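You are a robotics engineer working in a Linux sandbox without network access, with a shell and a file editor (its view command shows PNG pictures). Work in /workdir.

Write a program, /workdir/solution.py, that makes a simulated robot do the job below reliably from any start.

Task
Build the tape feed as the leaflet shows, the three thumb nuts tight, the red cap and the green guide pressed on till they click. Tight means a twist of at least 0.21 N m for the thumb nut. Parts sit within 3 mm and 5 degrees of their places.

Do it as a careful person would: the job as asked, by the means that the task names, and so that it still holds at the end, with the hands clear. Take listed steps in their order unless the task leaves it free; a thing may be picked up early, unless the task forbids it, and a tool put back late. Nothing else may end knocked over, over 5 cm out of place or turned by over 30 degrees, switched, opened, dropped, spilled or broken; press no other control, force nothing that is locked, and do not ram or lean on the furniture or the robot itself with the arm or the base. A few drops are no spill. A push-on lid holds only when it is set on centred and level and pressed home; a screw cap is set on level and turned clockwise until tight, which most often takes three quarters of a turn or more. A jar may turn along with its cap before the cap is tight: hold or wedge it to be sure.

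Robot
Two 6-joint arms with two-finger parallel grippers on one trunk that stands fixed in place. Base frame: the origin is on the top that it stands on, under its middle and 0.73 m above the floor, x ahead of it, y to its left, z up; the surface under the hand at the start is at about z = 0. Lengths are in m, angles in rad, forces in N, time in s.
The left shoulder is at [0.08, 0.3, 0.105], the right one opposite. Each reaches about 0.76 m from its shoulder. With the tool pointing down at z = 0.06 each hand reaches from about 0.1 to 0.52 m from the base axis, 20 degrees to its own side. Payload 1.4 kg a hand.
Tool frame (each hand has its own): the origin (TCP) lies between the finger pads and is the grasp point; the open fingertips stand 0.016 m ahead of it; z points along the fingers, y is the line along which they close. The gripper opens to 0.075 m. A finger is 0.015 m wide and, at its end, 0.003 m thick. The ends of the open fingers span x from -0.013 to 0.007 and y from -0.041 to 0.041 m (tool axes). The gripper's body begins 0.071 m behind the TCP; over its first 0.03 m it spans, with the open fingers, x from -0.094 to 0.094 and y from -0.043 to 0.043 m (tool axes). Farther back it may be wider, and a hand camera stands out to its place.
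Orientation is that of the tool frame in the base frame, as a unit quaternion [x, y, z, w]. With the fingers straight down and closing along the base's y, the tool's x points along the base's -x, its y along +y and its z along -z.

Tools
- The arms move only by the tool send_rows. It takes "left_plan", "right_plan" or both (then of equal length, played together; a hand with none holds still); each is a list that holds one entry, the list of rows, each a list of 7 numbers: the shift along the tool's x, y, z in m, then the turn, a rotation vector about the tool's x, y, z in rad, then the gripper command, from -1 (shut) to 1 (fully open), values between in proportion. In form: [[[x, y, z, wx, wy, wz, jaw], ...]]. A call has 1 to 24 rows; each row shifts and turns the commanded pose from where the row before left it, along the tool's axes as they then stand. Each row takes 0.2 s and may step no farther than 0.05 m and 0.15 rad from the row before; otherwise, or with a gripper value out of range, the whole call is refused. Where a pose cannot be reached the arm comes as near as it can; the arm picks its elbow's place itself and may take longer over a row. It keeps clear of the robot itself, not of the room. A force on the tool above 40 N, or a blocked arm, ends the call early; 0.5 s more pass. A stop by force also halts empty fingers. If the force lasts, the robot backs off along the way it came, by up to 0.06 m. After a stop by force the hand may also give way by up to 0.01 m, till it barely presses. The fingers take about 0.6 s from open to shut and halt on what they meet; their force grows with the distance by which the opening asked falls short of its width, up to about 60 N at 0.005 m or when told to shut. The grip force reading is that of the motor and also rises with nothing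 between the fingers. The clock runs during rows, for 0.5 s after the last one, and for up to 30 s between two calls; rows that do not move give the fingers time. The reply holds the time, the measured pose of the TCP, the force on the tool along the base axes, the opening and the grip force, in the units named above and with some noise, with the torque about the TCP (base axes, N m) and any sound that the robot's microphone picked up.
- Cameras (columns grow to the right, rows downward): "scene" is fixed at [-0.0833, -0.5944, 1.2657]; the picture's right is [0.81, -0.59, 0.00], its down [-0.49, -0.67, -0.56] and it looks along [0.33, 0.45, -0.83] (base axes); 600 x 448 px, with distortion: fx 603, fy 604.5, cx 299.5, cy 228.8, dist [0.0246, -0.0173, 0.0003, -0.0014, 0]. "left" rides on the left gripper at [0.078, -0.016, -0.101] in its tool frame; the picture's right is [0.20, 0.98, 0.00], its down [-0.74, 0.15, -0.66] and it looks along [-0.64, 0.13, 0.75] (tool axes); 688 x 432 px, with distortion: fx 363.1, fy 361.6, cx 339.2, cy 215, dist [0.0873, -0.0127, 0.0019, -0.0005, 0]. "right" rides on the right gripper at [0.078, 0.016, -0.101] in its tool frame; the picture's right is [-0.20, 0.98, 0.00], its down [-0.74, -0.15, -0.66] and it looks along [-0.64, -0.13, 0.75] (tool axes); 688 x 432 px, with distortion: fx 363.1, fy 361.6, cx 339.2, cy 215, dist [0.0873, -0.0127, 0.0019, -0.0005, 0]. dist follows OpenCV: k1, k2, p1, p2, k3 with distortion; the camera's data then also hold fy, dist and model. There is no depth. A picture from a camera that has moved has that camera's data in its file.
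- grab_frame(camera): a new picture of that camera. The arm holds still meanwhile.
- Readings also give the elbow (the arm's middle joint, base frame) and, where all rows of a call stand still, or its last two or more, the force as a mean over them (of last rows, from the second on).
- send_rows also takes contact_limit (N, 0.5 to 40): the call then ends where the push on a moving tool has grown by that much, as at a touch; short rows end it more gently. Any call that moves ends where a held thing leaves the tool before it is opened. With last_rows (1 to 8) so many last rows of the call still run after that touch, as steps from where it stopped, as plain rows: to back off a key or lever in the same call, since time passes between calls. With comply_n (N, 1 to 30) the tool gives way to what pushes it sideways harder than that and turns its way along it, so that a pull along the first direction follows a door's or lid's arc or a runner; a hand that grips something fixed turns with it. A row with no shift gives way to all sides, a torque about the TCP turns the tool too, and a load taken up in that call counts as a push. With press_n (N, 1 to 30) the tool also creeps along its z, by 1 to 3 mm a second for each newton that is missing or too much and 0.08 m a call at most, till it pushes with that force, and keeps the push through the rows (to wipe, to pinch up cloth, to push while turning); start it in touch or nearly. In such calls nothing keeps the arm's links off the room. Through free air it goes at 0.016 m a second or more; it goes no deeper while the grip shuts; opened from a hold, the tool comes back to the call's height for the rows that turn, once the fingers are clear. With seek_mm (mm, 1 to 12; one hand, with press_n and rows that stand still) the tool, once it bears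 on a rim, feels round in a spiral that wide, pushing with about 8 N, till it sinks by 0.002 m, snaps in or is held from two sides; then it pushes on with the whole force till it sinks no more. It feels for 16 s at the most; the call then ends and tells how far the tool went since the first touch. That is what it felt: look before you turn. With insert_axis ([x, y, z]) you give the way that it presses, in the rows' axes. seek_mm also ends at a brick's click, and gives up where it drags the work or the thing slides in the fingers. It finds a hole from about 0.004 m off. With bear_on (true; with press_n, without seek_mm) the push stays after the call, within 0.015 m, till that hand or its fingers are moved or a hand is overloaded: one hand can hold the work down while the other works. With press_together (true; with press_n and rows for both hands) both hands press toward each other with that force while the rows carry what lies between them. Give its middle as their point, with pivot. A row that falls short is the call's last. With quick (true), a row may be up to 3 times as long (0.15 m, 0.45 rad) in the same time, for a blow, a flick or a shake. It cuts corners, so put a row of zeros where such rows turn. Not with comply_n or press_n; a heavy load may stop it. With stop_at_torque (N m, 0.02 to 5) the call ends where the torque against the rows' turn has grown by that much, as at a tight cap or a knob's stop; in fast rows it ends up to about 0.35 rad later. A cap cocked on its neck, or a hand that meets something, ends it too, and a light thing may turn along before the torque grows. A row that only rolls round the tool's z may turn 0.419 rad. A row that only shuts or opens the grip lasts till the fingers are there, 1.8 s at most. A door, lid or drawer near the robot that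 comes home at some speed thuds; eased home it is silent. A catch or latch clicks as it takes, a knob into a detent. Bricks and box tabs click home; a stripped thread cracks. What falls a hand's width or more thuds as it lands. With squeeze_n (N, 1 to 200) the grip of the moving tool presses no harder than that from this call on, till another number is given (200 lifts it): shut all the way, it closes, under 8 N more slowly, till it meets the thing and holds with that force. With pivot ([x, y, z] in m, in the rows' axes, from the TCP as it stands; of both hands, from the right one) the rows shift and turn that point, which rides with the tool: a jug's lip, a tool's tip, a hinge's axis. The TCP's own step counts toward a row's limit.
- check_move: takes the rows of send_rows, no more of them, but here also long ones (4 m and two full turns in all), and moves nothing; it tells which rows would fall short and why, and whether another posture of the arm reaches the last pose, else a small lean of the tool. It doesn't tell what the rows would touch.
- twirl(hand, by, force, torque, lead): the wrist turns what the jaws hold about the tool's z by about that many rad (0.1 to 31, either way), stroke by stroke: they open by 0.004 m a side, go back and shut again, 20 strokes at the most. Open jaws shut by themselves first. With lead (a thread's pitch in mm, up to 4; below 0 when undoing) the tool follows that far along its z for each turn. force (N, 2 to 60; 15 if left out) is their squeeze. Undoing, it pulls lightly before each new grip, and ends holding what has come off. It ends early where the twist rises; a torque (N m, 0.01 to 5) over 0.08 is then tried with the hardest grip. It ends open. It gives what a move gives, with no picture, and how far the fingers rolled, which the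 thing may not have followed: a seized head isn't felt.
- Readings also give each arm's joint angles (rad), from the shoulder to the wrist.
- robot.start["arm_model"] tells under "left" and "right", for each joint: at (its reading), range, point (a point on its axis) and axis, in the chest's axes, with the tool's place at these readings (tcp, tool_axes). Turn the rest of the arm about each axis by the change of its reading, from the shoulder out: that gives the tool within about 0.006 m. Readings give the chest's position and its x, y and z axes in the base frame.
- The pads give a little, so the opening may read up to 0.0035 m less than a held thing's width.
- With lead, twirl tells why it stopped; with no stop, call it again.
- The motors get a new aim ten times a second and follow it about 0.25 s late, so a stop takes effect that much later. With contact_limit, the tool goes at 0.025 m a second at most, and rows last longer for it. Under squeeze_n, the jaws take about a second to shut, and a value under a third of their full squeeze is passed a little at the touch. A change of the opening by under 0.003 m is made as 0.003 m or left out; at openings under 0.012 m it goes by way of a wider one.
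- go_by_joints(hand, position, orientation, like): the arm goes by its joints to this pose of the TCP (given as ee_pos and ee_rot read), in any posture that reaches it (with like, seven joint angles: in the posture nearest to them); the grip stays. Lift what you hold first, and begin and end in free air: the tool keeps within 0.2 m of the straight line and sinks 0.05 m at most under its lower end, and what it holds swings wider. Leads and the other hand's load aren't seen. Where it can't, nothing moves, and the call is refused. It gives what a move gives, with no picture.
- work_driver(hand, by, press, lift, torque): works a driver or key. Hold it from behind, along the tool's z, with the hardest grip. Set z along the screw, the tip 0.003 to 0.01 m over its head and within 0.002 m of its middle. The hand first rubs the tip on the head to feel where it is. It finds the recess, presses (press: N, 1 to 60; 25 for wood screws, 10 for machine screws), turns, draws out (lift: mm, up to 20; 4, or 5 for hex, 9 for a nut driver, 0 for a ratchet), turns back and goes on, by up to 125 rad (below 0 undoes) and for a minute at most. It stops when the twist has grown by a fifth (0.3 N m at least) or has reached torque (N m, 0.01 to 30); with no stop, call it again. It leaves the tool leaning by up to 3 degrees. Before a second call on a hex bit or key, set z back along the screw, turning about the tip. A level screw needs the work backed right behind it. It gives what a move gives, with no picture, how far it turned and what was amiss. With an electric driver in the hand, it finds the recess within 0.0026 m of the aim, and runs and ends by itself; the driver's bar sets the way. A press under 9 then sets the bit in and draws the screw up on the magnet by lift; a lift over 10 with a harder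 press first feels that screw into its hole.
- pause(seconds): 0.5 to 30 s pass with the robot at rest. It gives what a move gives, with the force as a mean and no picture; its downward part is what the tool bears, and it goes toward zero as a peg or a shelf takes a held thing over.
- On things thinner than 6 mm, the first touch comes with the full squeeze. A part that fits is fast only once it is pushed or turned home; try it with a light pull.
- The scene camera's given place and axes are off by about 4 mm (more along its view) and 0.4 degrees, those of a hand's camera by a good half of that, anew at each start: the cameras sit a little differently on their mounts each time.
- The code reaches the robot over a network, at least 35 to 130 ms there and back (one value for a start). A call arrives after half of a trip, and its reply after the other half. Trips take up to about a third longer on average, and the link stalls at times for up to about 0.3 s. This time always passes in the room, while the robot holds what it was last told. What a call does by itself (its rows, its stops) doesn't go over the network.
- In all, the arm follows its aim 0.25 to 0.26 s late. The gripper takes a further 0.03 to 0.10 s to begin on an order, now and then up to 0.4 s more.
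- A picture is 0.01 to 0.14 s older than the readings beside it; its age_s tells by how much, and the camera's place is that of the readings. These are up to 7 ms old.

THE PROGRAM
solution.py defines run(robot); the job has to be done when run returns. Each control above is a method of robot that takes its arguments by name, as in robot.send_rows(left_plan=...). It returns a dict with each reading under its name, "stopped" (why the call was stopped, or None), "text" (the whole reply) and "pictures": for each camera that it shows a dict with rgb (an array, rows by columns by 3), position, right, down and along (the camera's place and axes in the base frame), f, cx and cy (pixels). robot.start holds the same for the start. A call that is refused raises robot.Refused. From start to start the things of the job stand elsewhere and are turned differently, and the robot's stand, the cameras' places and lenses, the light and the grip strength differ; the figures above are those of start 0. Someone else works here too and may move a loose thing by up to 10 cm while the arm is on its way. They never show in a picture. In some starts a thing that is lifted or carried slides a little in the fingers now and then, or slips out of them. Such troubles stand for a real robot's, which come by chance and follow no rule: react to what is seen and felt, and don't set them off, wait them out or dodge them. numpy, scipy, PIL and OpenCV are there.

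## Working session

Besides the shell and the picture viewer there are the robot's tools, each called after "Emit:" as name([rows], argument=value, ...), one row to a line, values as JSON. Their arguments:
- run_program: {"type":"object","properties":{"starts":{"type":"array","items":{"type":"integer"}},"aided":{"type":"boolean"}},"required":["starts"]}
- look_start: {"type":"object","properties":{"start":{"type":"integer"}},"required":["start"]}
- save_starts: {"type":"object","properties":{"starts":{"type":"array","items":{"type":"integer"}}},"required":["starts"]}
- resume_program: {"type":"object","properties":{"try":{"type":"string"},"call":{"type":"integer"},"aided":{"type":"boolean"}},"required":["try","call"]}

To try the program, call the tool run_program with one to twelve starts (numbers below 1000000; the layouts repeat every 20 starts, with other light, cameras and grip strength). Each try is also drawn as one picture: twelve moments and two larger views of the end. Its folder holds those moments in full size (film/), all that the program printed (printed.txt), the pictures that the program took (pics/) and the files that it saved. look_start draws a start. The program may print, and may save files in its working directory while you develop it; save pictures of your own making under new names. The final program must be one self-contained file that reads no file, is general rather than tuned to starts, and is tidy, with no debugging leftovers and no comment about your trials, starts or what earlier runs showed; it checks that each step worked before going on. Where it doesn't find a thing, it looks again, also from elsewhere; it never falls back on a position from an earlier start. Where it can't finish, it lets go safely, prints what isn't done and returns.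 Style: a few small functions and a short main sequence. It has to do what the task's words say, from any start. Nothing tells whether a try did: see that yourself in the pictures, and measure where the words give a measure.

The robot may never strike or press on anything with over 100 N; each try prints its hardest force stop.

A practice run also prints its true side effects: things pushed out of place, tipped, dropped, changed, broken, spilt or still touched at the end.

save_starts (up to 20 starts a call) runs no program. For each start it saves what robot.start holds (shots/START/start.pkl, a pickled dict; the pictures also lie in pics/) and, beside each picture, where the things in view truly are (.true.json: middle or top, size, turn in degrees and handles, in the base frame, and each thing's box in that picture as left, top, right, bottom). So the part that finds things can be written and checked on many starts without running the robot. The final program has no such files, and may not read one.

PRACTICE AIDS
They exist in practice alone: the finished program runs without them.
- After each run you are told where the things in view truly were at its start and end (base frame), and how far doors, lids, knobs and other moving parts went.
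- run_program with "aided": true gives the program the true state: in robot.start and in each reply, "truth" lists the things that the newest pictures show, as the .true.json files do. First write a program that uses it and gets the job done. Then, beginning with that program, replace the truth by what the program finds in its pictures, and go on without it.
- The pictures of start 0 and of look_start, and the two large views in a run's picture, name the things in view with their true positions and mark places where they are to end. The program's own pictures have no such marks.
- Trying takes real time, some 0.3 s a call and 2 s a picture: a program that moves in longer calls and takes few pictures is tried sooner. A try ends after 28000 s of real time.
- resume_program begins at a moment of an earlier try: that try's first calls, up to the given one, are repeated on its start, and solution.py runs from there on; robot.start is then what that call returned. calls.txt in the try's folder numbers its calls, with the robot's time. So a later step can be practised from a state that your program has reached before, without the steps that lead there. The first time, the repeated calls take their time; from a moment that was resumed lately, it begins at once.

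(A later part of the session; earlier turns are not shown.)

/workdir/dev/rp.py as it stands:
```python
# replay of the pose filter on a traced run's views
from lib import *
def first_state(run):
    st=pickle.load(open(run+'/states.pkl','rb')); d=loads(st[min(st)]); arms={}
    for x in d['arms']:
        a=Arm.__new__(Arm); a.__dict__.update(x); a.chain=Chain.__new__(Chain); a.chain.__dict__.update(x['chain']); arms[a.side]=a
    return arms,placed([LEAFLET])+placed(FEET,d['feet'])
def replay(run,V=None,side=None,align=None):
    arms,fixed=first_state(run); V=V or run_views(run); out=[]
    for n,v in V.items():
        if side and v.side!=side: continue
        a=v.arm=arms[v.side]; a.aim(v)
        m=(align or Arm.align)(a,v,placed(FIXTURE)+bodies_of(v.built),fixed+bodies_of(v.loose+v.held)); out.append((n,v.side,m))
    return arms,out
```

```bash
cd /workdir; cat dev/src/80_skills.py
```

```text
# ---------------------------------------------------------------- handling

FREE_RUN = 240      # poses of a stroke, an eighth of a radian apart, that a nut just started surely turns freely


def travel(bench, arm, goal, jaw=None):
    """Takes a hand to a pose, on the shortest of several paths that clears everything."""
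    if bench.working is not arm:
        park(bench, bench.working)
        bench.working = arm
    arm.reset()
    terrain, start, end = bench.terrain(), arm.tool, arm.joints(goal)
    jaw = arm.jaw if jaw is None else jaw

    def risk(aims):
        total = 0
        for a, b in zip([arm.q, *aims], aims):
            count = int(np.abs(b - a).max() / 0.06) + 1
            for q in np.linspace(b, a, count, endpoint=False):
                tool = arm.actual(q, 0, arm.error)
                room = min([headroom(arm, terrain, tool, max(jaw, arm.width), 6, q)]
                           + [terrain.headroom(carry(part.pose, part.kind.skin[::3]), 8) for part in arm.held(tool)])
                total += (1 + 2000 * max(0.012 - room, 0)) * np.abs(b - a).max() / count
        return total

    paths = []
    for level in (0.1, 0.13, 0.17):
        up, over = (arm.joints(raised(tool, max(level - tool[2, 3], 0))) for tool in (start, goal))
        drawn_in = [np.r_[q[0], arm.overview(0)[1:4], q[4:]] for q in (up, over)]
        paths += [[up, up, over, over, end], [up, *drawn_in, over, over, end]]
    path = min(paths, key=risk)
    arm.lead(path[:2])
    arm.jaw = jaw
    arm.play(path[2:])
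    if np.abs(arm.q - end).max() > 0.1:
        raise Setback("the hand did not get there")


def park(bench, arm):
    travel(bench, arm, arm.actual(arm.overview(70), 0, arm.error), 0)


def peer(bench, place, tilt, arms=()):
    """A picture of a place, taken from near by and from a side where nothing is in the way."""
    terrain, ways = bench.terrain(), []
    for arm, yaw, more in itertools.product(arms or bench.arms, range(0, 360, 20), (0, 15, 30)):
        tool = pointing(place, yaw * DEG, (tilt + more) * DEG) @ pose((0, 0, -0.09))
        lift = max(0, 0.01 - headroom(arm, terrain, tool, 0, 6))
        q = arm.rough_joints(raised(tool, lift))
        if lift < 0.05 and arm.slack(q) > 0.06:
            ray = np.linspace(place, (raised(tool, lift) @ arm.mount)[:3, 3], 40)[4:]
            cost = 200 * max(0, 0.012 - terrain.headroom(ray, 4)) + 10 * lift + more / 15 + 0.3 * np.abs(q - arm.q).max()
            ways.append((cost + (arm is not bench.working), arm, raised(tool, lift)))
    _, arm, tool = min(ways, key=lambda way: way[0], default=(0, bench.working, None))
    if ways:
        travel(bench, arm, tool, 0)
    return bench.look(arm)


def close_in(bench, arm, part, pick):
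    """Brings the open hand over a part; returns the part and the stance as they are from close by."""
    for _ in range(3):
        planned = part.pose @ pick.grasp
        back = raised(planned @ pose((0, 0, -0.03)), 0.02)
        lift = 5 * MM - headroom(arm, bench.terrain(), back, pick.opening, 4)
        travel(bench, arm, raised(back, max(lift, 0)), pick.opening)
        view = bench.look(arm)
        if part.mounted:
            break
        bench.review(view)
        seen = [other for other in bench.loose if other.kind is part.kind and norm(other.place - part.place) < 0.015]
        if not seen or not (pick := pick_stance(arm, bench.around(part := seen[0]), part, pick.grasp, 2 * MM)):
            raise Setback(f"the {part.kind.name} does not lie as expected")
        off = twist(planned, part.pose @ pick.grasp)
        if norm(off[:3]) < 4 * MM and norm(off[3:]) < 10 * DEG:
            break
    return part, pick


def take_hold(bench, move):
    arm, bench.last_seen = move.arm, move.part.place
    part, pick = close_in(bench, arm, replace(move.part), move.pick)
    goal = raised(part.pose @ pick.grasp, pick.lift)
    over = pose(0.035 * unit((0, 0, 1) - goal[:3, 1] * goal[2, 1])) @ goal
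    arm.jaw = pick.opening
    arm.settle(over, 1.5 * MM, 2)
    arm.slide(over, goal, 0.4)
    bench.loose = [other for other in bench.loose if not same_place(other, part)]
    bench.origin = Seat(part.kind, part.pose)
    arm.heard = ""
    arm.grip(goal, part.kind.squeeze)
    pad = part.pose @ pick.grasp @ PAD
    slip = twist(pad, arm.tool @ PAD) * (1, 0, 1, 0, 1, 0)
    arm.kind, arm.hold = part.kind, PAD @ inv(pad @ step(slip)) @ part.pose
    check_hold(arm)


def spans(arm, kind):
    return abs(arm.width - kind.width * MM + MM) < 3.5 * MM


def check_hold(arm):
    if not spans(arm, kind := arm.kind):
        let_go(arm, kind, 0.045)
        raise Setback(f"the {kind.name} is not in the fingers")


def let_go(arm, kind, rise):
    arm.release(max(arm.width, kind.width * MM) + LET_GO)
    arm.send()
    arm.rise(rise)


def spot_in_hand(bench, arm):
    """Takes a picture; returns the pose in which it shows the held part between the fingers, and how sure that is."""
    check_hold(arm)
    view = bench.look(arm, arm.held(arm.tool))
    frame, around = view.tool @ PAD, bodies_of(bench.built)

    def fitted(x, z, pitch):
        part = Part(arm.kind, frame @ pose((x * MM, 0, z * MM), (0, pitch * DEG, 0)) @ inv(PAD) @ arm.hold)
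        match = fit(part.bodies, frame, spread_of((2, 0.4, 2), (1.5, 3, 1.5)), view, around, 8)
        hold = inv(view.tool) @ frame @ step(match.shift) @ inv(frame) @ part.pose
        change = twist(arm.hold, hold)
        return hold, match.support - 10 * norm(change[:3]) - 0.2 * norm(change[3:])

    best = fitted(0, 0, 0)
    if best[1] < 0.6:
        others = [fitted(*start) for start in itertools.product((-5, 0, 5), (0, 5), (-30, -15, 0, 15, 30))]
        best = max([best, *others], key=lambda pair: pair[1])
    return best


def line_up(bench, arm, seat, put, above, within):
    """Brings the held part just over its seat; returns the stance for the way in which it is really held."""
    for _ in range(3):
        like = max(seat.kind.alike, key=lambda like: np.trace(like.T @ put.grasp @ arm.hold))
        travel(bench, arm, raised(seat.pose @ like @ inv(arm.hold), seat.depth + 0.02))
        hold, _ = spot_in_hand(bench, arm)
        change = twist(arm.hold, hold)
        if norm(change[:3]) < 6 * MM and norm(change[3:]) < 8 * DEG:
            arm.settle(raised(seat.pose @ like @ inv(hold), seat.depth + above), within, 3)
            return replace(put, grasp=like @ inv(hold))
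        arm.hold = hold
        if not (put := put_stance(arm, bench.terrain(), seat, inv(hold))):
            break
    raise Setback(f"the {seat.kind.name} has slid in the fingers")


def lower(arm, goal, low):
    """Lowers the held part to a height over its seat; returns by how much it falls short."""
    high = (arm.tool - goal)[2, 3]
    if high > low:
        arm.slide(raised(goal, high), raised(goal, low), 0.1 if high - low < 0.017 else 0.3)
    return (arm.tool - goal)[2, 3] - low


def dip(arm, seat, goal, side):
    """Tips a corner of the held peg into its socket, draws it against the far walls and sets it upright."""
    tip = seat.pose[:3, 3] + (0, 0, seat.depth - seat.kind.height / 2)
    along = unit(unit(goal[:3, 2] * (1, 1, 0)) + side * goal[:3, 1])
    across = np.cross((0, 0, 1), along)
    way = [pose(tip + (ahead * along + aside * across + (0, 0, up)) * MM, tilt * DEG * across)
           @ pose(-tip) @ raised(goal, seat.depth) for ahead, aside, up, tilt in
           [(-3.5, 0, 7, 17), (-3.5, 0, 2, 17), (-3.5, 0, -4, 17), (-2, 4, -4, 17), (0, -4, -4, 17), (3, 4, -4, 17),
            (6, -3, -4, 17), (8, 0, -4, 17), (7, 0, -5, 8), (5, 0, -6, 0), (2, 2, -7, -2), (0, -2, -7, 0), (0, 0, -7, 0)]]
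    arm.settle(way[0], 1.2 * MM, 2)
    arm.follow(way, 0.3)


def enter(arm, seat, goal, attempt):
    """Sets the held part on the tip of its pin and, if it does not sink, feels round with a light push."""
    low, short = seat.depth - 7 * MM, 2.5 * MM if seat.kind not in FAST else 4 * MM
    if seat.kind is GUIDE:
        dip(arm, seat, goal, (-1) ** attempt)
    elif lower(arm, goal, low) > short:
        arm.follow([pose((2 + 0.8 * attempt) * MM * np.sin(a / 6) * np.array([np.cos(a), np.sin(a), 0])) @ raised(goal, low)
                    for a in np.linspace(0, 6 * np.pi, 22)])
    return (arm.tool - goal)[2, 3] - low < short + 0.5 * MM


def turn(arm, tools, pace=1):
    """Goes along a stroke, from the pose that the tool is nearest to."""
    tools = tools[np.abs(arm.rough_joints(tools) - arm.q).max(1).argmin():]
    arm.follow([arm.tool, *tools[::-pace][::-1]], pace, quick=pace > 1)


def start_thread(arm, seat, goal):
    """Turns the nut on the tip of its pin; tells whether it then holds against a light pull."""
    turn(arm, stroke(arm, seat, raised(goal, seat.depth - 7 * MM)))
    before = arm.tool
    arm.rise(7 * MM)
    return (arm.tool - before)[2, 3] < 3 * MM


def tighten(arm, seat, free):
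    """Runs the held nut down, by free poses at once and then in steps that shrink as the twist grows.

    Tells whether it came tight. The twist is read at rest; the fewer readings, the higher they have to be.
    """
    tools = seat.pose @ NUT.alike @ NUT.grasps[1, 0]
    way = stroke(arm, seat, tools[np.abs(arm.rough_joints(tools) - arm.q).max(1).argmin()])
    twists, at = [0.25], len(way)
    for _ in range(120):
        if at == len(way):
            arm.release(NUT.width * MM + ROOMY)
            turn(arm, way[::-1], 3)
            arm.set_jaw(0)
            at = 1
        steps = min(max(free, int(np.clip(4.8 - 12 * twists[-1], 1, 4))), len(way) - at)
        at, free = at + steps, free - steps
        turn(arm, way[:at], 3)
        twists.append(arm.twist)
        if not spans(arm, NUT):
            break
        if any(sum(twists[-n:]) > 0.27 * n + 0.11 * n ** 0.5 for n in (1, 2, 4, 8)):
            return True
    return False


def mount(bench, arm, seat, put):
    """Threads the held part on its pin, or into its socket."""
    if seat.kind is NUT:
        first = stroke(arm, seat, raised(seat.pose @ put.grasp, seat.depth))[:3][-1]
        put = replace(put, grasp=inv(seat.pose) @ raised(first, -seat.depth))
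    for attempt in range(4):
        put = line_up(bench, arm, seat, put, {GUIDE: 10, BRIDGE: 8}.get(seat.kind, 4) * MM, 0.8 * MM)
        goal = seat.pose @ put.grasp
        sank = enter(arm, seat, goal, attempt)
        if seat.kind is NUT:
            if start_thread(arm, seat, goal):
                return put
        elif sank or arm.clicked:
            hold, support = spot_in_hand(bench, arm)
            if support < 0.6 or seat.bears(Part(seat.kind, arm.tool @ hold)) or arm.clicked:
                return put
        arm.rise(0.02)
    raise Setback(f"the {seat.kind.name} does not go on")


def find_on_seat(bench, view, seat):
    """The part that the view shows on a seat, or higher up on its pin, or None."""
    around = placed(FIXTURE) + bodies_of(bench.built)
    spread = spread_of((3, 3, 0.7) if seat.kind is REEL else (0.6, 0.6, 3), (6, 6, 1) if seat.kind is CAP else (2, 2, 1))
    best = Part(seat.kind, seat.pose, 0.45)
    for height in np.arange(0, seat.depth, 4 * MM):
        start = raised(seat.pose, height)
        match = fit(Part(seat.kind, start).bodies, start, spread, view, around)
        if match.length > 40 and height + match.shift[2] > -2.5 * MM and match.support > best.score + 0.1 * (height > 0):
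            best = Part(seat.kind, start @ step(match.shift), match.support, mounted=True)
    return best if best.mounted else None


def centre(bench, arm, seat):
    """Shifts the held part, which no pin guides, to the middle of its seat."""
    for _ in range(3):
        part = find_on_seat(bench, bench.look(arm, arm.held(arm.tool)), seat)
        if not part or seat.offset(part)[0] < 1.2 * MM:
            break
        arm.settle(pose(seat.pose[:3, 3] - part.place + (0, 0, MM)) @ arm.tool, 0.7 * MM, 3)


def drive_home(bench, arm, seat, put, fresh):
    """Takes a mounted part down to its seat; tells whether it is fast there, as far as it has to be."""
    if seat.kind in FAST:
        with suppress(Setback):
            if seat.kind is NUT:
                return tighten(arm, seat, FREE_RUN * fresh)
            for rows in (12, 24):
                if not arm.clicked:
                    arm.press(28, rows)
        return arm.clicked
    goal = raised(arm.tool, (seat.pose @ put.grasp - arm.tool)[2, 3])
    if lower(arm, goal, put.lift) > 4 * MM:
        arm.settle(raised(goal, put.lift), 1.4 * MM, 2)
        if (arm.tool - goal)[2, 3] - put.lift > max(seat.depth - 12 * MM, 8 * MM):
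            raise Setback(f"the {seat.kind.name} has missed its pin")
    if seat.kind is REEL:
        centre(bench, arm, seat)
    return True


def install(bench, move):
    arm, seat, put = move.arm, move.seat, move.put
    if fresh := not (move.part.mounted and seat.bears(move.part)):
        arm.rise(0.03)
        put = mount(bench, arm, seat, put)
    fast = drive_home(bench, arm, seat, put, fresh)
    let_go(arm, seat.kind, 0.02)
    part = find_on_seat(bench, bench.look(arm, [Part(seat.kind, seat.pose)]), seat)
    arm.rise(max(0, seat.pose[2, 3] + seat.depth + 0.035 - arm.tool[2, 3]))
    for tilt in (10, 30):
        if not (fast and arm.clicked or part and seat.holds(part)):
            part = find_on_seat(bench, peer(bench, seat.pose[:3, 3], tilt), seat) or part
    if fast and (arm.clicked or (seat.holds(part) if part else seat.kind is NUT)):
        return bench.built.append(Part(seat.kind, part.pose if part and seat.kind is REEL else seat.pose))
    if part or seat.kind is CAP:        # a cap that sits askew is hard to make out; the fingers will tell
        bench.loose.append(part or Part(CAP, raised(seat.pose, 2 * MM), 0.5, mounted=True))
    bench.last_seen = seat.pose[:3, 3]
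    raise Setback(f"the {seat.kind.name} is not home")


def set_aside(bench, arm, seat, put):
    leaning = Seat(seat.kind, rest(Part(seat.kind, seat.pose @ put.grasp @ arm.hold)).pose)
    put = line_up(bench, arm, leaning, replace(put, grasp=inv(arm.hold)), 12 * MM, 2.5 * MM)
    lower(arm, leaning.pose @ put.grasp, put.lift)
    let_go(arm, seat.kind, 0.045)
    bench.loose.append(Part(seat.kind, seat.pose, 0.6))


def free_hand(bench):
    """Sets down whatever the working hand still holds."""
    arm = bench.working
    if not arm.kind:
        return
    bench.last_seen = arm.tool[:3, 3]
    check_hold(arm)
    terrain, part = bench.terrain(), arm.held(arm.tool)[0]
    arm.rise(max(0, 0.02 - terrain.headroom(carry(part.pose, part.kind.skin))))
    for spare in [*spare_seats(terrain, part, part.place, pose(turn=part.pose[:3, :3])), bench.origin]:
        if put := put_stance(arm, terrain, spare, inv(arm.hold)):
            return set_aside(bench, arm, spare, put)
    arm.rise(min(0, 2 * MM - terrain.headroom(carry(arm.tool @ arm.hold, part.kind.skin))))
    let_go(arm, part.kind, 0.045)


def search(bench, seats, tilt):
    """Looks for the first seat's parts, first where one was last seen; pauses whenever all of them are known."""
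    kind, last = seats[0].kind, np.r_[bench.last_seen[:2], bench.ground.height(bench.last_seen, 10)]
    pins = [seat for seat in seats if seat.kind is kind]
    places = [last, *(part.place for part in bench.loose if part.kind.solids is kind.solids)]
    if bench.vain_searches.count(kind) <= 2 * bench.lacks(kind):
        grid = [np.array([x, y, 0]) for x in (-0.13, 0.1) for y in np.arange(-0.45, 0.5, 0.15)]
        places += sorted([seat.pose[:3, 3] for seat in pins] + grid, key=lambda place: norm(place - last))
    for place in places:
        if not bench.lacks(kind):
            yield
        view = peer(bench, place, tilt)
        for seat in pins:
            if norm((place - seat.pose[:3, 3])[:2]) < 0.02 and not any(map(seat.covers, bench.loose)):
                bench.loose += filter(None, [find_on_seat(bench, view, seat)])
        bench.review(view)
    bench.vain_searches.append(kind)
    yield
```

```bash
cd /workdir; cat dev/build.sh; cat dev/trace.py; cat tmp/tail_drop.py; cat tmp/tail_full.py; cat dev/dbg.py | head -50; cat dev/t50.py
```

```text
#!/bin/bash
# build.sh [tail files...]  -> solution.py
cd /workdir; cat dev/src/*.py "$@" > solution.py

# ---- tracing (development only)
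import io
class _P(pickle.Pickler):
    def persistent_id(s,o):
        if isinstance(o,Kind): return ('k',o.name)
        if isinstance(o,Rec): return ('r',)
        if isinstance(o,Terrain): return ('t',)
        if o is LEAFLET: return ('l',)
class _U(pickle.Unpickler):
    def find_class(s,m,n): return globals()[n] if n in('Bench','Arm','Chain','Part','Solid','Match','Seat') else super().find_class(m,n)
    def persistent_load(s,p): return {k.name:k for k in KINDS+[RUBBER]}[p[1]] if p[0]=='k' else REC if p[0]=='r' else LEAFLET if p[0]=='l' else None
def _plain(b): return dict(arms=[{**a.__dict__,'chain':a.chain.__dict__,'reply':None} for a in b.arms],working=b.arms.index(b.working),feet=b.fixed[-1][1],loose=[(p.kind,p.pose,p.score,p.mounted) for p in b.loose],built=[(p.kind,p.pose) for p in b.built])
def _unplain(d):
    b=Bench.__new__(Bench); b.arms=[]
    for x in d['arms']:
        a=Arm.__new__(Arm); a.mishaps=[]; a.__dict__.update(x); a.chain=Chain.__new__(Chain); a.chain.__dict__.update(x['chain']); b.arms.append(a)
    b.origin=None; b.last_seen=np.zeros(3); b.vain_searches=[]; b.working=b.arms[d['working']]; b.loose=[Part(*x) for x in d['loose']]; b.built=[Part(*x) for x in d['built']]
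    b.fixed=placed([LEAFLET])+placed(FEET,d['feet']); b.ground=Terrain(placed(FIXTURE+STAND)+b.fixed); return b
def dumps(o): f=io.BytesIO(); _P(f).dump(o); return f.getvalue()
def loads(b): return _U(io.BytesIO(b)).load()
W0=time.time(); STATES={}; VIEWS=[]; LOG=[]; N0=0
def say(*a): LOG.append(' '.join(map(str,a)))
def mm(v): return np.round(np.array(v)*1000,1)
def wrap(owner,name,before=None,after=None):
    f=globals()[name] if owner is None else getattr(owner,name)
    def g(*a,**k):
        if before: before(*a,**k)
        r=f(*a,**k)
        if after: after(r,*a,**k)
        return r
    globals().__setitem__(name,g) if owner is None else setattr(owner,name,g)
def _desc(m):
    def st(P,s):
        T=P@s.grasp; h=np.arctan2(-T[1,0],-T[0,0]); return 'at %s yaw %.0f lean %.0f lift %.1f op %.0f sl %.2f'%(mm(P[:2,3]).round(),h/DEG,np.arccos(-T[2,2])/DEG,s.lift*1000,s.opening*1000,m.arm.slack(m.arm.rough_joints(T)))
    return '%s cost %.1f %s %s | %s %s'%(m.part.kind.name,m.cost,m.arm.side,st(m.part.pose,m.pick),st(m.seat.pose,m.put),'' if m.seat.depth else 'SPARE')
WALL=2400
class TimeUp(Exception): pass
def _fetch(b,m):
    BENCH[0]=b
    STATES[REC.n]=dumps(_plain(b)); say('#%d t%.0f wall%.0f'%(REC.n,b.working.reply['t'],time.time()-W0),_desc(m),'MOUNTED' if m.part.mounted else ''); m.was=m.part.pose
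def _closed(r,b,arm,part,pick): say('  close: moved',mm(r[0].place-part.place),'score %.2f lift %.1f op %.0f'%(r[0].score,r[1].lift*1000,r[1].opening*1000),truth_off(r[0]))
wrap(None,'close_in',None,_closed)
wrap(None,'take_hold',_fetch,lambda r,b,m: say('  #%d gripped: w %.1f'%(REC.n,m.arm.width*1000),'hold-nominal',mm(twist(inv(m.pick.grasp),m.arm.hold)[:3])))
def _late(*a,**k):
    if time.time()-W0>WALL: raise TimeUp()
wrap(None,'travel',_late)
TRUE={'spacer':'brass spacer','platter':'reel platter','reel':'small tape reel','cover':'reel cover','sleeve':'pillar sleeve','bridge':'roller bridge','red cap':'oil cap','green guide':'tape guide'}
BENCH=[None]
def truth_off(part):
    """estimate minus truth (mm), true tilt"""
    T=next((r.get('truth') for n,k,r in REC.log[::-1] if n=='grab_frame'),None)
    if not T or BENCH[0] is None: return ''
    f0=np.r_[np.round((inv(BENCH[0].arms[0].base)[:2,3]-(.035,.045))/.05)*.05+(.035,.045),0]
    c=[t for t in T if t['name']==TRUE.get(part.kind.name,part.kind.name)]
    if not c: return 'true?'
    t=min(c,key=lambda t:norm(t['centre']-f0-part.place)); return 'est-true %s tilt %.0f/%d'%(mm(part.place-t['centre']+f0),lean(part.pose)/DEG,t['tilt'])
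def _look(v,b,arm,held=()):
    VIEWS.append(dumps(dict(n=REC.n,side=arm.side,tool=v.tool,camera=v.camera,read=np.array(next(r for n,k,r in REC.log[::-1] if n=='grab_frame')['pictures'][arm.side]['position']),width=v.width,posture=v.posture,gain=arm.gain,loose=[(p.kind,p.pose) for p in b.loose],built=[(p.kind,p.pose) for p in b.built],held=[(p.kind,p.pose) for p in held])))
wrap(Bench,'look',None,_look)
wrap(Arm,'align',None,lambda m,arm,v,*a: REC.n>31 and say('  #%d align'%REC.n,mm(m.shift),'sup %.2f len %.0f'%(m.support,m.length)))
def _hand(r,b,arm):
    h,sup=r; d=loads(VIEWS.pop()); p=Part(arm.kind,d['tool']@h); VIEWS.append(dumps({**d,'held':[(arm.kind,p.pose)]}))
    D=inv(PAD)@h@inv(arm.hold)@PAD; w=twist(EYE,D); say('     in hand',mm(w[:3]),np.round(w[3:]/DEG,1),'sup %.2f'%sup,truth_off(p))
wrap(None,'spot_in_hand',None,_hand)
wrap(Arm,'settle',lambda arm,*a:setattr(arm,'n0',REC.n),lambda r,arm,g,*a: say('     settle x%d'%(REC.n-arm.n0),mm((arm.tool-g)[:3,3]),'bias',mm(arm.bias)))
wrap(None,'lower',None,lambda r,arm,g,lo: say('  #%d lower to %.1f'%(REC.n,lo*1000),mm((arm.tool-raised(g,lo))[:3,3]),'F',arm.reply[arm.side+'_wrist_force'],'w %.1f'%(arm.width*1000)))
wrap(None,'enter',lambda arm,*a:setattr(arm,'n1',REC.n),lambda r,arm,s,g,*a: say('  #%d SPIRAL'%REC.n,r,mm((arm.tool-raised(g,s.depth))[:3,3])) if REC.n>arm.n1+1 else None)
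wrap(None,'start_thread',None,lambda r,*a: say('  #%d thread'%REC.n,r))
wrap(None,'tighten',lambda arm,*a:setattr(arm,'n2',len(REC.log)),lambda r,arm,*a: say('  #%d tight'%REC.n,r,[x[2][arm.side+'_torque'][2] for x in REC.log[arm.n2:] if x[2][arm.side+'_width']<.031]))
wrap(None,'peer',lambda b,p,t,*a: say('  #%d PEER'%REC.n,mm(p),t))
wrap(None,'find_on_seat',None,lambda p,b,v,s: say('  #%d seat'%REC.n,*(('NONE',) if not p else (mm(p.place-s.pose[:3,3]),'lean %.1f sup %.2f'%(lean(p.pose)/DEG,p.score),truth_off(p)))))
wrap(Arm,'press',lambda arm,*a,**k:setattr(arm,'t0',arm.tool),lambda r,arm,*a,**k: say('  #%d press'%REC.n,a,k,r,mm((arm.tool-arm.t0)[:3,3]),'F',arm.reply[arm.side+'_wrist_force']))
_print=print
def print(*a,**k):
    say(*a)
    if not str(a[0]).startswith('   #'): _print(*a,**k)
_run=run
def run(robot):
    global REC; REC=robot=Rec(robot); t0=time.process_time()
    try:
        if RESUME:
            st=pickle.load(open(RESUME[0]+'/states.pkl','rb')); REC.n=RESUME[1]; b=_unplain(loads(st[RESUME[1]]))
            r=robot._r.pause(seconds=0.5) if 'left_ee_pos' not in robot.start else robot.start
            REC.n+=r is not robot.start
            for a in b.arms: a.note(r)
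            resumed(b)
        else: _run(robot)
    except TimeUp: print('WALL LIMIT')
    finally:
        robot.save(); pickle.dump(STATES,open('states.pkl','wb')); pickle.dump(VIEWS,open('views.pkl','wb')); say('cpu %.0f wall %.0f'%(time.process_time()-t0,time.time()-W0)); open('log.txt','w').write('\n'.join(LOG)+'\n')
def resumed(b):
    global Bench
    B=Bench; Bench=lambda r:b
    try: _run(REC)
    finally: Bench=B
RESUME=None
WALL=3300
_rng=np.random.default_rng(int(time.time()*1000)%100000); _dropped=set(); _th=take_hold
P_DROP={'spacer':.3,'thumb nut':.7,'green guide':1,'red cap':1,'platter':.7,'cover':.7,'bridge':.7,'reel':.7}
def take_hold(b,m):
    _th(b,m); key=(len(b.built),m.part.kind.name)
    if m.part.mounted or key in _dropped: return
    _dropped.add(key)
    if _rng.random()>P_DROP.get(m.part.kind.name,.4): return
    arm=m.arm; h=_rng.uniform(.025,.07); arm.rise(h); t=arm.tool
    g=pose(np.r_[_rng.uniform(-.012,.012,2),0])@t@pose(turn=(0,_rng.uniform(-.25,.25),0))
    arm.slide(t,g); arm.jaw=min(arm.width+.015,OPEN); arm.lead([arm.command]*3); arm.send(); arm.set_jaw(0); arm.send()
    say('  #%d DROP'%REC.n,m.part.kind.name,'from %.0f'%(h*1000),mm(m.part.place))
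    raise Setback('test drop of the '+m.part.kind.name)
WALL=2700

# ================= development only
import pickle, time, os, sys
np.set_printoptions(precision=1,suppress=True,linewidth=200)
class Rec:
    def __init__(s,robot): s._r=robot; s.start=robot.start; s.Refused=robot.Refused; s.log=[]; s.n=0; s.verbose=True
    def __getattr__(s,name):
        def call(**kw):
            s.n+=1
            try: r=getattr(s._r,name)(**kw)
            except s.Refused as e: s.log.append((name,kw,str(e))); print('   #%d %s REFUSED %s'%(s.n,name,e)); raise
            s.log.append((name,kw,{k:({c:{a:b for a,b in p.items() if a!='rgb'} for c,p in v.items()} if k=='pictures' else v) for k,v in r.items()}))
            extra={k:v for k,v in r.items() if v and not k.startswith(('left_','right_','chest','left joints','right joints')) and k not in('t','text','pictures','truth','arm_model','stops so far','head pan, tilt') and not k.startswith('stopped in')}
            if extra and s.verbose: print('   #%d %s'%(s.n,name),extra)
            return r
        return call
    def save(s): pickle.dump(({k:v for k,v in s.start.items()},s.log),open('rec.pkl','wb'))
REC=None
def overlay(view,bodies,blockers=(),scale=2,im=None,col=(255,0,255),gamma=.8):
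    if im is None: im=cv2.resize((255*(np.clip(view.rgb,0,255)/255)**gamma).astype(np.uint8)[...,::-1],None,fx=scale,fy=scale,interpolation=cv2.INTER_CUBIC)
    if bodies:
        pts=view.outline(bodies,blockers)[0]
        for u in view.project(pts): cv2.circle(im,tuple(int(16*((a+.5)*scale-.5)) for a in u),10,col,-1,cv2.LINE_AA,4)
    return im
def shot(view,bodies,tag=''):
    os.makedirs('dbg',exist_ok=True); cv2.imwrite('dbg/%03d_%s.jpg'%(REC.n,tag.replace(' ','_')),overlay(view,bodies)[:720])
# planner: one dropped part in an awkward attitude, all before it built. t50.py kind first last
from t44 import *
K={k.name.split()[-1]:k for k in KINDS}; kind=K[sys.argv[1]]
for n in range(int(sys.argv[2]),int(sys.argv[3])+1):
    rng=np.random.default_rng(n); b=mk(20+n%20); seats=[s for st in LEAFLET_STEPS for s in st]
    seat=[s for s in seats if s.kind is kind][-1]
    for s in seats[:seats.index(seat)]:
        ps=[p for p in b.loose if p.kind is s.kind]
        if ps: b.loose.remove(ps[0])
        b.built.append(Part(s.kind,s.pose))
    b.loose=[p for p in b.loose if p.kind is not kind and any(s.kind is p.kind for s in seats[seats.index(seat):])]; T=b.terrain()
    turn_=pose(turn=(float(os.environ.get('TILT',180))*DEG,0,0))
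    while True:
        at=np.array([rng.uniform(-.13,.18),rng.uniform(-.45,.45),0]); p=rest(Part(kind,pose(at,(0,0,rng.uniform(0,7)))@turn_,1))
        h=T.height(flat(p),2)
        if np.ptp(h)<.001 and h.max()<.022: break
    b.loose.append(p); t0=time.time(); out=[]
    for k in range(7):
        try: m=next_move(b,[seat],0)
        except Setback: out.append('NO PLAN'); break
        out.append(desc(m)); m.part.pose=m.seat.pose; m.arm.q=m.arm.rough_joints(m.seat.pose@m.put.grasp)
        if m.seat is seat: break
    print(n,mm(at) if 0 else (at*1000).round(),'%.0fs'%(time.time()-t0),len(out),'NO PLAN' if out[-1]=='NO PLAN' else '',flush=True)
    if len(sys.argv)>4: print('   '+'\n   '.join(out))
```

```bash
cd /workdir; ls runs | tail -14; for r in runs/029_*; do echo $r; grep -a -E "Trying anew|DROP|drop|built|Not built" $r/printed.txt | head -60; done
```

```text
027_start94
027_start97
028_start103
028_start105
028_start107
028_start108
028_start109
028_start110
028_start114
028_start118
029_start122
029_start126
029_start131
029_start137
runs/029_start122
Trying anew: test drop of the spacer.
Trying anew: the spacer is not in the fingers.
Trying anew: the platter is not in the fingers.
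Trying anew: test drop of the cover.
Trying anew: the cover is not in the fingers.
Trying anew: test drop of the guide roller.
Trying anew: the guide roller is not in the fingers.
Trying anew: test drop of the bridge.
Trying anew: the bridge is not in the fingers.
Trying anew: test drop of the thumb nut.
Trying anew: the thumb nut is not in the fingers.
Trying anew: test drop of the thumb nut.
Trying anew: the thumb nut is not in the fingers.
Trying anew: test drop of the thumb nut.
Trying anew: the thumb nut is not in the fingers.
Trying anew: test drop of the green guide.
Trying anew: the green guide is not in the fingers.
Trying anew: the green guide is not in the fingers.
Trying anew: test drop of the red cap.
Trying anew: the red cap is not in the fingers.
Trying anew: stopped in row 6 (right hand): the held thing left the tool; the commanded pose is now the measured one.
Trying anew: the red cap is not in the fingers.
Trying anew: the green guide does not lie as expected.
Trying anew: the green guide is not to be seen.
Trying anew: the green guide does not lie as expected.
Trying anew: the green guide is not in the fingers.
Trying anew: the green guide is not to be seen.
Trying anew: the green guide is not in the fingers.
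Trying anew: the green guide is not to be seen.
Trying anew: the green guide is not to be seen.
Trying anew: the green guide is not to be seen.
Trying anew: the green guide is not to be seen.
Trying anew: the green guide is not to be seen.
Trying anew: the green guide is not to be seen.
Trying anew: the green guide is not to be seen.
Not built in: green guide.
runs/029_start126
Trying anew: test drop of the spacer.
Trying anew: the spacer is not in the fingers.
Trying anew: test drop of the platter.
Trying anew: the platter is not in the fingers.
Trying anew: test drop of the reel.
Trying anew: the reel is not in the fingers.
Trying anew: the reel is not home.
Trying anew: the reel is not home.
Trying anew: test drop of the cover.
Trying anew: the cover is not in the fingers.
Trying anew: test drop of the rubber roller.
Trying anew: the rubber roller is not in the fingers.
Trying anew: test drop of the bridge.
Trying anew: the bridge is not in the fingers.
Trying anew: the bridge does not lie as expected.
Trying anew: test drop of the thumb nut.
Trying anew: the thumb nut is not in the fingers.
Trying anew: the thumb nut does not lie as expected.
Trying anew: test drop of the thumb nut.
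Trying anew: the thumb nut is not in the fingers.
Trying anew: the thumb nut is not in the fingers.
Trying anew: the thumb nut does not lie as expected.
Trying anew: test drop of the green guide.
Trying anew: the green guide is not in the fingers.
Trying anew: test drop of the red cap.
Trying anew: the red cap is not in the fingers.
Trying anew: the red cap does not go on.
Trying anew: the red cap does not lie as expected.
The tape feed is built.
runs/029_start131
Trying anew: test drop of the spacer.
Trying anew: the spacer is not in the fingers.
Trying anew: test drop of the brake ring.
Trying anew: the brake ring is not in the fingers.
Trying anew: test drop of the reel.
Trying anew: the reel is not in the fingers.
Trying anew: test drop of the cover.
Trying anew: the cover is not in the fingers.
Trying anew: test drop of the guide roller.
Trying anew: the guide roller is not in the fingers.
Trying anew: test drop of the sleeve.
Trying anew: the sleeve is not in the fingers.
Trying anew: the sleeve does not lie as expected.
Trying anew: the sleeve does not lie as expected.
Trying anew: the sleeve does not lie as expected.
Trying anew: the sleeve does not lie as expected.
Trying anew: the sleeve does not lie as expected.
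Trying anew: test drop of the sleeve.
Trying anew: the sleeve is not in the fingers.
Trying anew: test drop of the bridge.
Trying anew: the bridge is not in the fingers.
Trying anew: test drop of the thumb nut.
Trying anew: the thumb nut is not in the fingers.
Trying anew: test drop of the thumb nut.
Trying anew: test drop of the green guide.
Trying anew: the green guide is not in the fingers.
Trying anew: test drop of the red cap.
Trying anew: the red cap is not in the fingers.
The tape feed is built.
runs/029_start137
Trying anew: test drop of the spacer.
Trying anew: the spacer is not in the fingers.
Trying anew: test drop of the brake ring.
Trying anew: the brake ring is not in the fingers.
Trying anew: test drop of the platter.
Trying anew: the platter is not in the fingers.
Trying anew: test drop of the reel.
Trying anew: the reel is not in the fingers.
Trying anew: test drop of the cover.
Trying anew: the cover is not in the fingers.
Trying anew: test drop of the rubber roller.
Trying anew: the rubber roller is not in the fingers.
Trying anew: test drop of the guide roller.
Trying anew: the guide roller is not in the fingers.
Trying anew: test drop of the guide roller.
Trying anew: the guide roller is not in the fingers.
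Trying anew: test drop of the sleeve.
Trying anew: the sleeve is not in the fingers.
Trying anew: test drop of the bridge.
Trying anew: the bridge is not in the fingers.
Trying anew: test drop of the thumb nut.
Trying anew: the thumb nut is not in the fingers.
Trying anew: test drop of the thumb nut.
Trying anew: the thumb nut is not in the fingers.
Trying anew: the green guide does not lie as expected.
Trying anew: test drop of the red cap.
Trying anew: the red cap is not in the fingers.
Trying anew: test drop of the green guide.
Trying anew: the green guide is not in the fingers.
The tape feed is built.
```

```bash
cd /workdir; rm -rf tmp/src029; cp -r dev/src tmp/src029; grep -n "width\b" dev/src/*.py | grep -v "arm.width\|self.width\|view.width" ; grep -n "last_seen" dev/src/*.py dev/*.py; grep -a -n "green guide" runs/029_start122/log.txt | head; cat dev/t42.py; cat dev/t44.py
```

```text
dev/src/20_shapes.py:37:def fingers(width, tool=EYE, sections=5):
dev/src/20_shapes.py:38:    return [(solid, tool @ pose((0, side * width / 2, 0))) for side in (1, -1) for solid in FINGERS[side][:sections]]
dev/src/20_shapes.py:53:    width: float        # between the fingers, in mm
dev/src/20_shapes.py:77:SPACER = Kind("spacer", [disc(8.88, 0, 10, 4.45)], ("brass",), **ROD, width=18, pinch=(0, 8), count=3)
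dev/src/20_shapes.py:78:RING = Kind("brake ring", [disc(19, 0, 10, 4.45)], ("brown",), **ROD, width=38, pinch=(0, 8), squeeze=30)
dev/src/20_shapes.py:83:ROLLER = Kind("guide roller", ROLLER_SOLIDS, ("light", "rust"), **ROD, width=30, pinch=(0, 23), count=2)
dev/src/20_shapes.py:85:SLEEVE = Kind("sleeve", [disc(7.9, 0, 38, 4.45)], ("black",), **ROD, width=16, pinch=(0, 30), count=2)
dev/src/40_arm.py:59:def find_mount(view, told, width):
dev/src/40_arm.py:63:        match = fit(fingers(width, sections=3), view.camera, spread_of(5, 0.3), view, reach=12)
dev/src/40_arm.py:242:    def set_jaw(self, width):
dev/src/40_arm.py:244:        self.jaw = min(width, OPEN)
dev/src/40_arm.py:259:    def release(self, width):
dev/src/40_arm.py:263:        self.set_jaw(width)
dev/src/55_parts.py:17:        width = 0.07 + 0.12 * norm(table[:, :2], axis=1)
dev/src/55_parts.py:18:        misfit = (norm(logs[..., None, ::2] - logs[..., None, 1:2] - table[:, :2], axis=3) / width) ** 2
dev/src/55_parts.py:21:        misfit += ((np.clip(level, -1.1, 0.3)[..., None] - table[:, 2]) / 0.25) ** 2 + 4 * np.log(width)
dev/src/60_bench.py:36:    return any(solid.distance(carry(inv(where), a.place[None]))[0] < 0.45 * min(a.kind.height, a.kind.width * MM)
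dev/src/70_plan.py:70:            opening = thing.kind.width * MM + more
dev/src/80_skills.py:208:            arm.release(NUT.width * MM + ROOMY)
dev/src/60_bench.py:45:        self.loose, self.built, self.last_seen, self.vain_searches = [], [], np.zeros(3), []
dev/src/80_skills.py:83:    arm, bench.last_seen = move.arm, move.part.place
dev/src/80_skills.py:301:    bench.last_seen = seat.pose[:3, 3]
dev/src/80_skills.py:318:    bench.last_seen = arm.tool[:3, 3]
dev/src/80_skills.py:331:    kind, last = seats[0].kind, np.r_[bench.last_seen[:2], bench.ground.height(bench.last_seen, 10)]
dev/trace.py:18:    b.origin=None; b.last_seen=np.zeros(3); b.vain_searches=[]; b.working=b.arms[d['working']]; b.loose=[Part(*x) for x in d['loose']]; b.built=[Part(*x) for x in d['built']]
364:#697 t1507 wall1806 green guide cost 10.3 right at [ -99. -425.] yaw 101 lean 35 lift 5.5 op 42 sl 0.14 | at [-170. -260.] yaw 110 lean 23 lift 0.0 op 33 sl 0.45 SPARE 
369:  #711 DROP green guide from 31 [ -99.1 -425.1   11. ]
370:Trying anew: test drop of the green guide.
371:Trying anew: the green guide is not in the fingers.
374:#716 t1553 wall1834 green guide cost 10.3 right at [-112. -434.] yaw -42 lean 8 lift 3.6 op 42 sl 0.54 | at [-170. -260.] yaw -70 lean 7 lift 0.0 op 33 sl 0.28 SPARE 
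378:Trying anew: the green guide is not in the fingers.
416:#777 t1666 wall1919 green guide cost 11.8 right at [-120. -445.] yaw -43 lean 8 lift 0.0 op 42 sl 0.54 | at [-150.  -40.] yaw -30 lean 7 lift 0.0 op 33 sl 0.46 SPARE 
418:Trying anew: the green guide does not lie as expected.
452:Trying anew: the green guide is not to be seen.
461:#845 t1795 wall2008 green guide cost 12.6 right at [-119. -436.] yaw -42 lean 7 lift 0.0 op 42 sl 0.54 | at [-150.  -40.] yaw -30 lean 7 lift 0.0 op 33 sl 0.46 SPARE 
from rp import *
import lib
run=glob.glob('/workdir/runs/'+sys.argv[1]+'*')[0]; n=int(sys.argv[2]); K={k.name:k for k in KINDS+[RUBBER]}; kind=K[sys.argv[3]]
arms,fixed=first_state(run); v=run_views(run,[n])[n]
known=fixed+placed(FIXTURE[2:])+bodies_of(v.built); s=Sight(v,known)
g0,r0=lib.guesses,lib.refine
def g(s,k,p):
    r=g0(s,k,p); print('guess',k.name,p,[(round(x.score,2),(x.place*1000).round(),round(lean(x.pose)/DEG)) for x in sorted(r,key=lambda x:-x.score)[:4]]); return r
def rf(s,p,b):
    r=r0(s,p,b); print(' refine',p.kind.name,(r[0].place*1000).round(),'score %.2f overlap %.2f sup %.2f'%(r[0].score,*r[1:])); return r
lib.guesses,lib.refine=g,rf
C={'wood':(90,160,210),'table':(110,150,110),'plate':(120,110,100),'light':(255,255,255),'black':(0,0,0),'blue':(255,80,0),'brass':(0,200,255),'brown':(30,60,120),'rust':(0,80,200),'red':(0,0,255),'green':(0,200,0)}
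im=np.array([[C[p] for p in row] for row in s.paint],np.uint8); im[~s.open]//=3
print([(p.kind.name,p.place,p.score) for p in detect(s,[kind],known)])
cv2.imwrite('../tmp/a.png',cv2.resize(im,None,fx=3,fy=3,interpolation=0))
# planner on random layouts: t44.py first last
from t14 import *
import lib
lib.search=lambda *a:[0]; lib.peer=lambda *a:0; Bench.review=lambda *a:0
POOL={}
for n in range(20,40):
    for k,P,s in pickle.load(open(f'../tmp/loose{n}.pkl','rb')): POOL.setdefault(k,[]).append(P)
def flat(p): return carry(p.pose,p.kind.skin)
def random_layout(rng,b):
    b.loose=[]
    for kind in [BRIDGE,PLATTER,REEL,COVER,RING,*[SPACER]*3,RUBBER,ROLLER,ROLLER,SLEEVE,SLEEVE,*[NUT]*3,CAP,GUIDE]:
        for _ in range(2000):
            P=POOL[kind.name][rng.integers(len(POOL[kind.name]))]
            if kind is BRIDGE: p=Part(kind,P,1); break
            level=min(norm(P[2,:3]-t[2,:3]) for t in kind.rests)<.04
            if level:
                p=rest(Part(kind,pose(P[:3,3]+np.r_[rng.uniform(-.025,.025,2),0],(0,0,rng.uniform(0,7)))@pose(turn=P[:3,:3]),1))
                h=b.ground.height(flat(p),1)
                low=flat(p)[:,2]<flat(p)[:,2].min()+.007
                if (h>flat(p)[:,2]+.0008).any() or np.ptp(GROUND.height(p.place+.8*(flat(p)-p.place)[low]))>.001 or flat(p)[:,2].min()>.017: continue
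            else: p=Part(kind,P,1)
            from scipy.spatial import cKDTree
            t=cKDTree(flat(p)[:,:2])
            if all(t.query(flat(o)[:,:2])[0].min()>.009 for o in b.loose): break
        b.loose.append(p)
def play(b,n,verbose=False):
    t0=time.time(); cnt=0
    for st in LEAFLET_STEPS:
        for seat in st:
            for k in range(7):
                ps=[p for p in b.loose if p.kind is seat.kind]
                try: m=next_move(b,[seat],0)
                except Setback: print(n,'NO PLAN',seat.kind.name,[((p.place*1000).round(),round(lean(p.pose)/DEG)) for p in ps],flush=True); m=None; break
                cnt+=1
                if verbose or m.cost>9: print(n,desc(m),flush=True)
                m.part.pose=m.seat.pose; m.arm.q=m.arm.rough_joints(m.seat.pose@m.put.grasp)
                if m.seat is seat: break
            else: print(n,'ENDLESS',seat.kind.name,flush=True)
            b.loose.remove(m.part if m and m.seat is seat else ps[0]); b.built.append(Part(seat.kind,seat.pose))
    print(n,'moves',cnt,'%.0fs'%(time.time()-t0),flush=True)
def make(n):
    rng=np.random.default_rng(n); b=mk(20+n%20); random_layout(rng,b); return b
if __name__=='__main__':
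    for n in range(int(sys.argv[1]),int(sys.argv[2])+1): play(make(n),n,sys.argv[1]==sys.argv[2])
```

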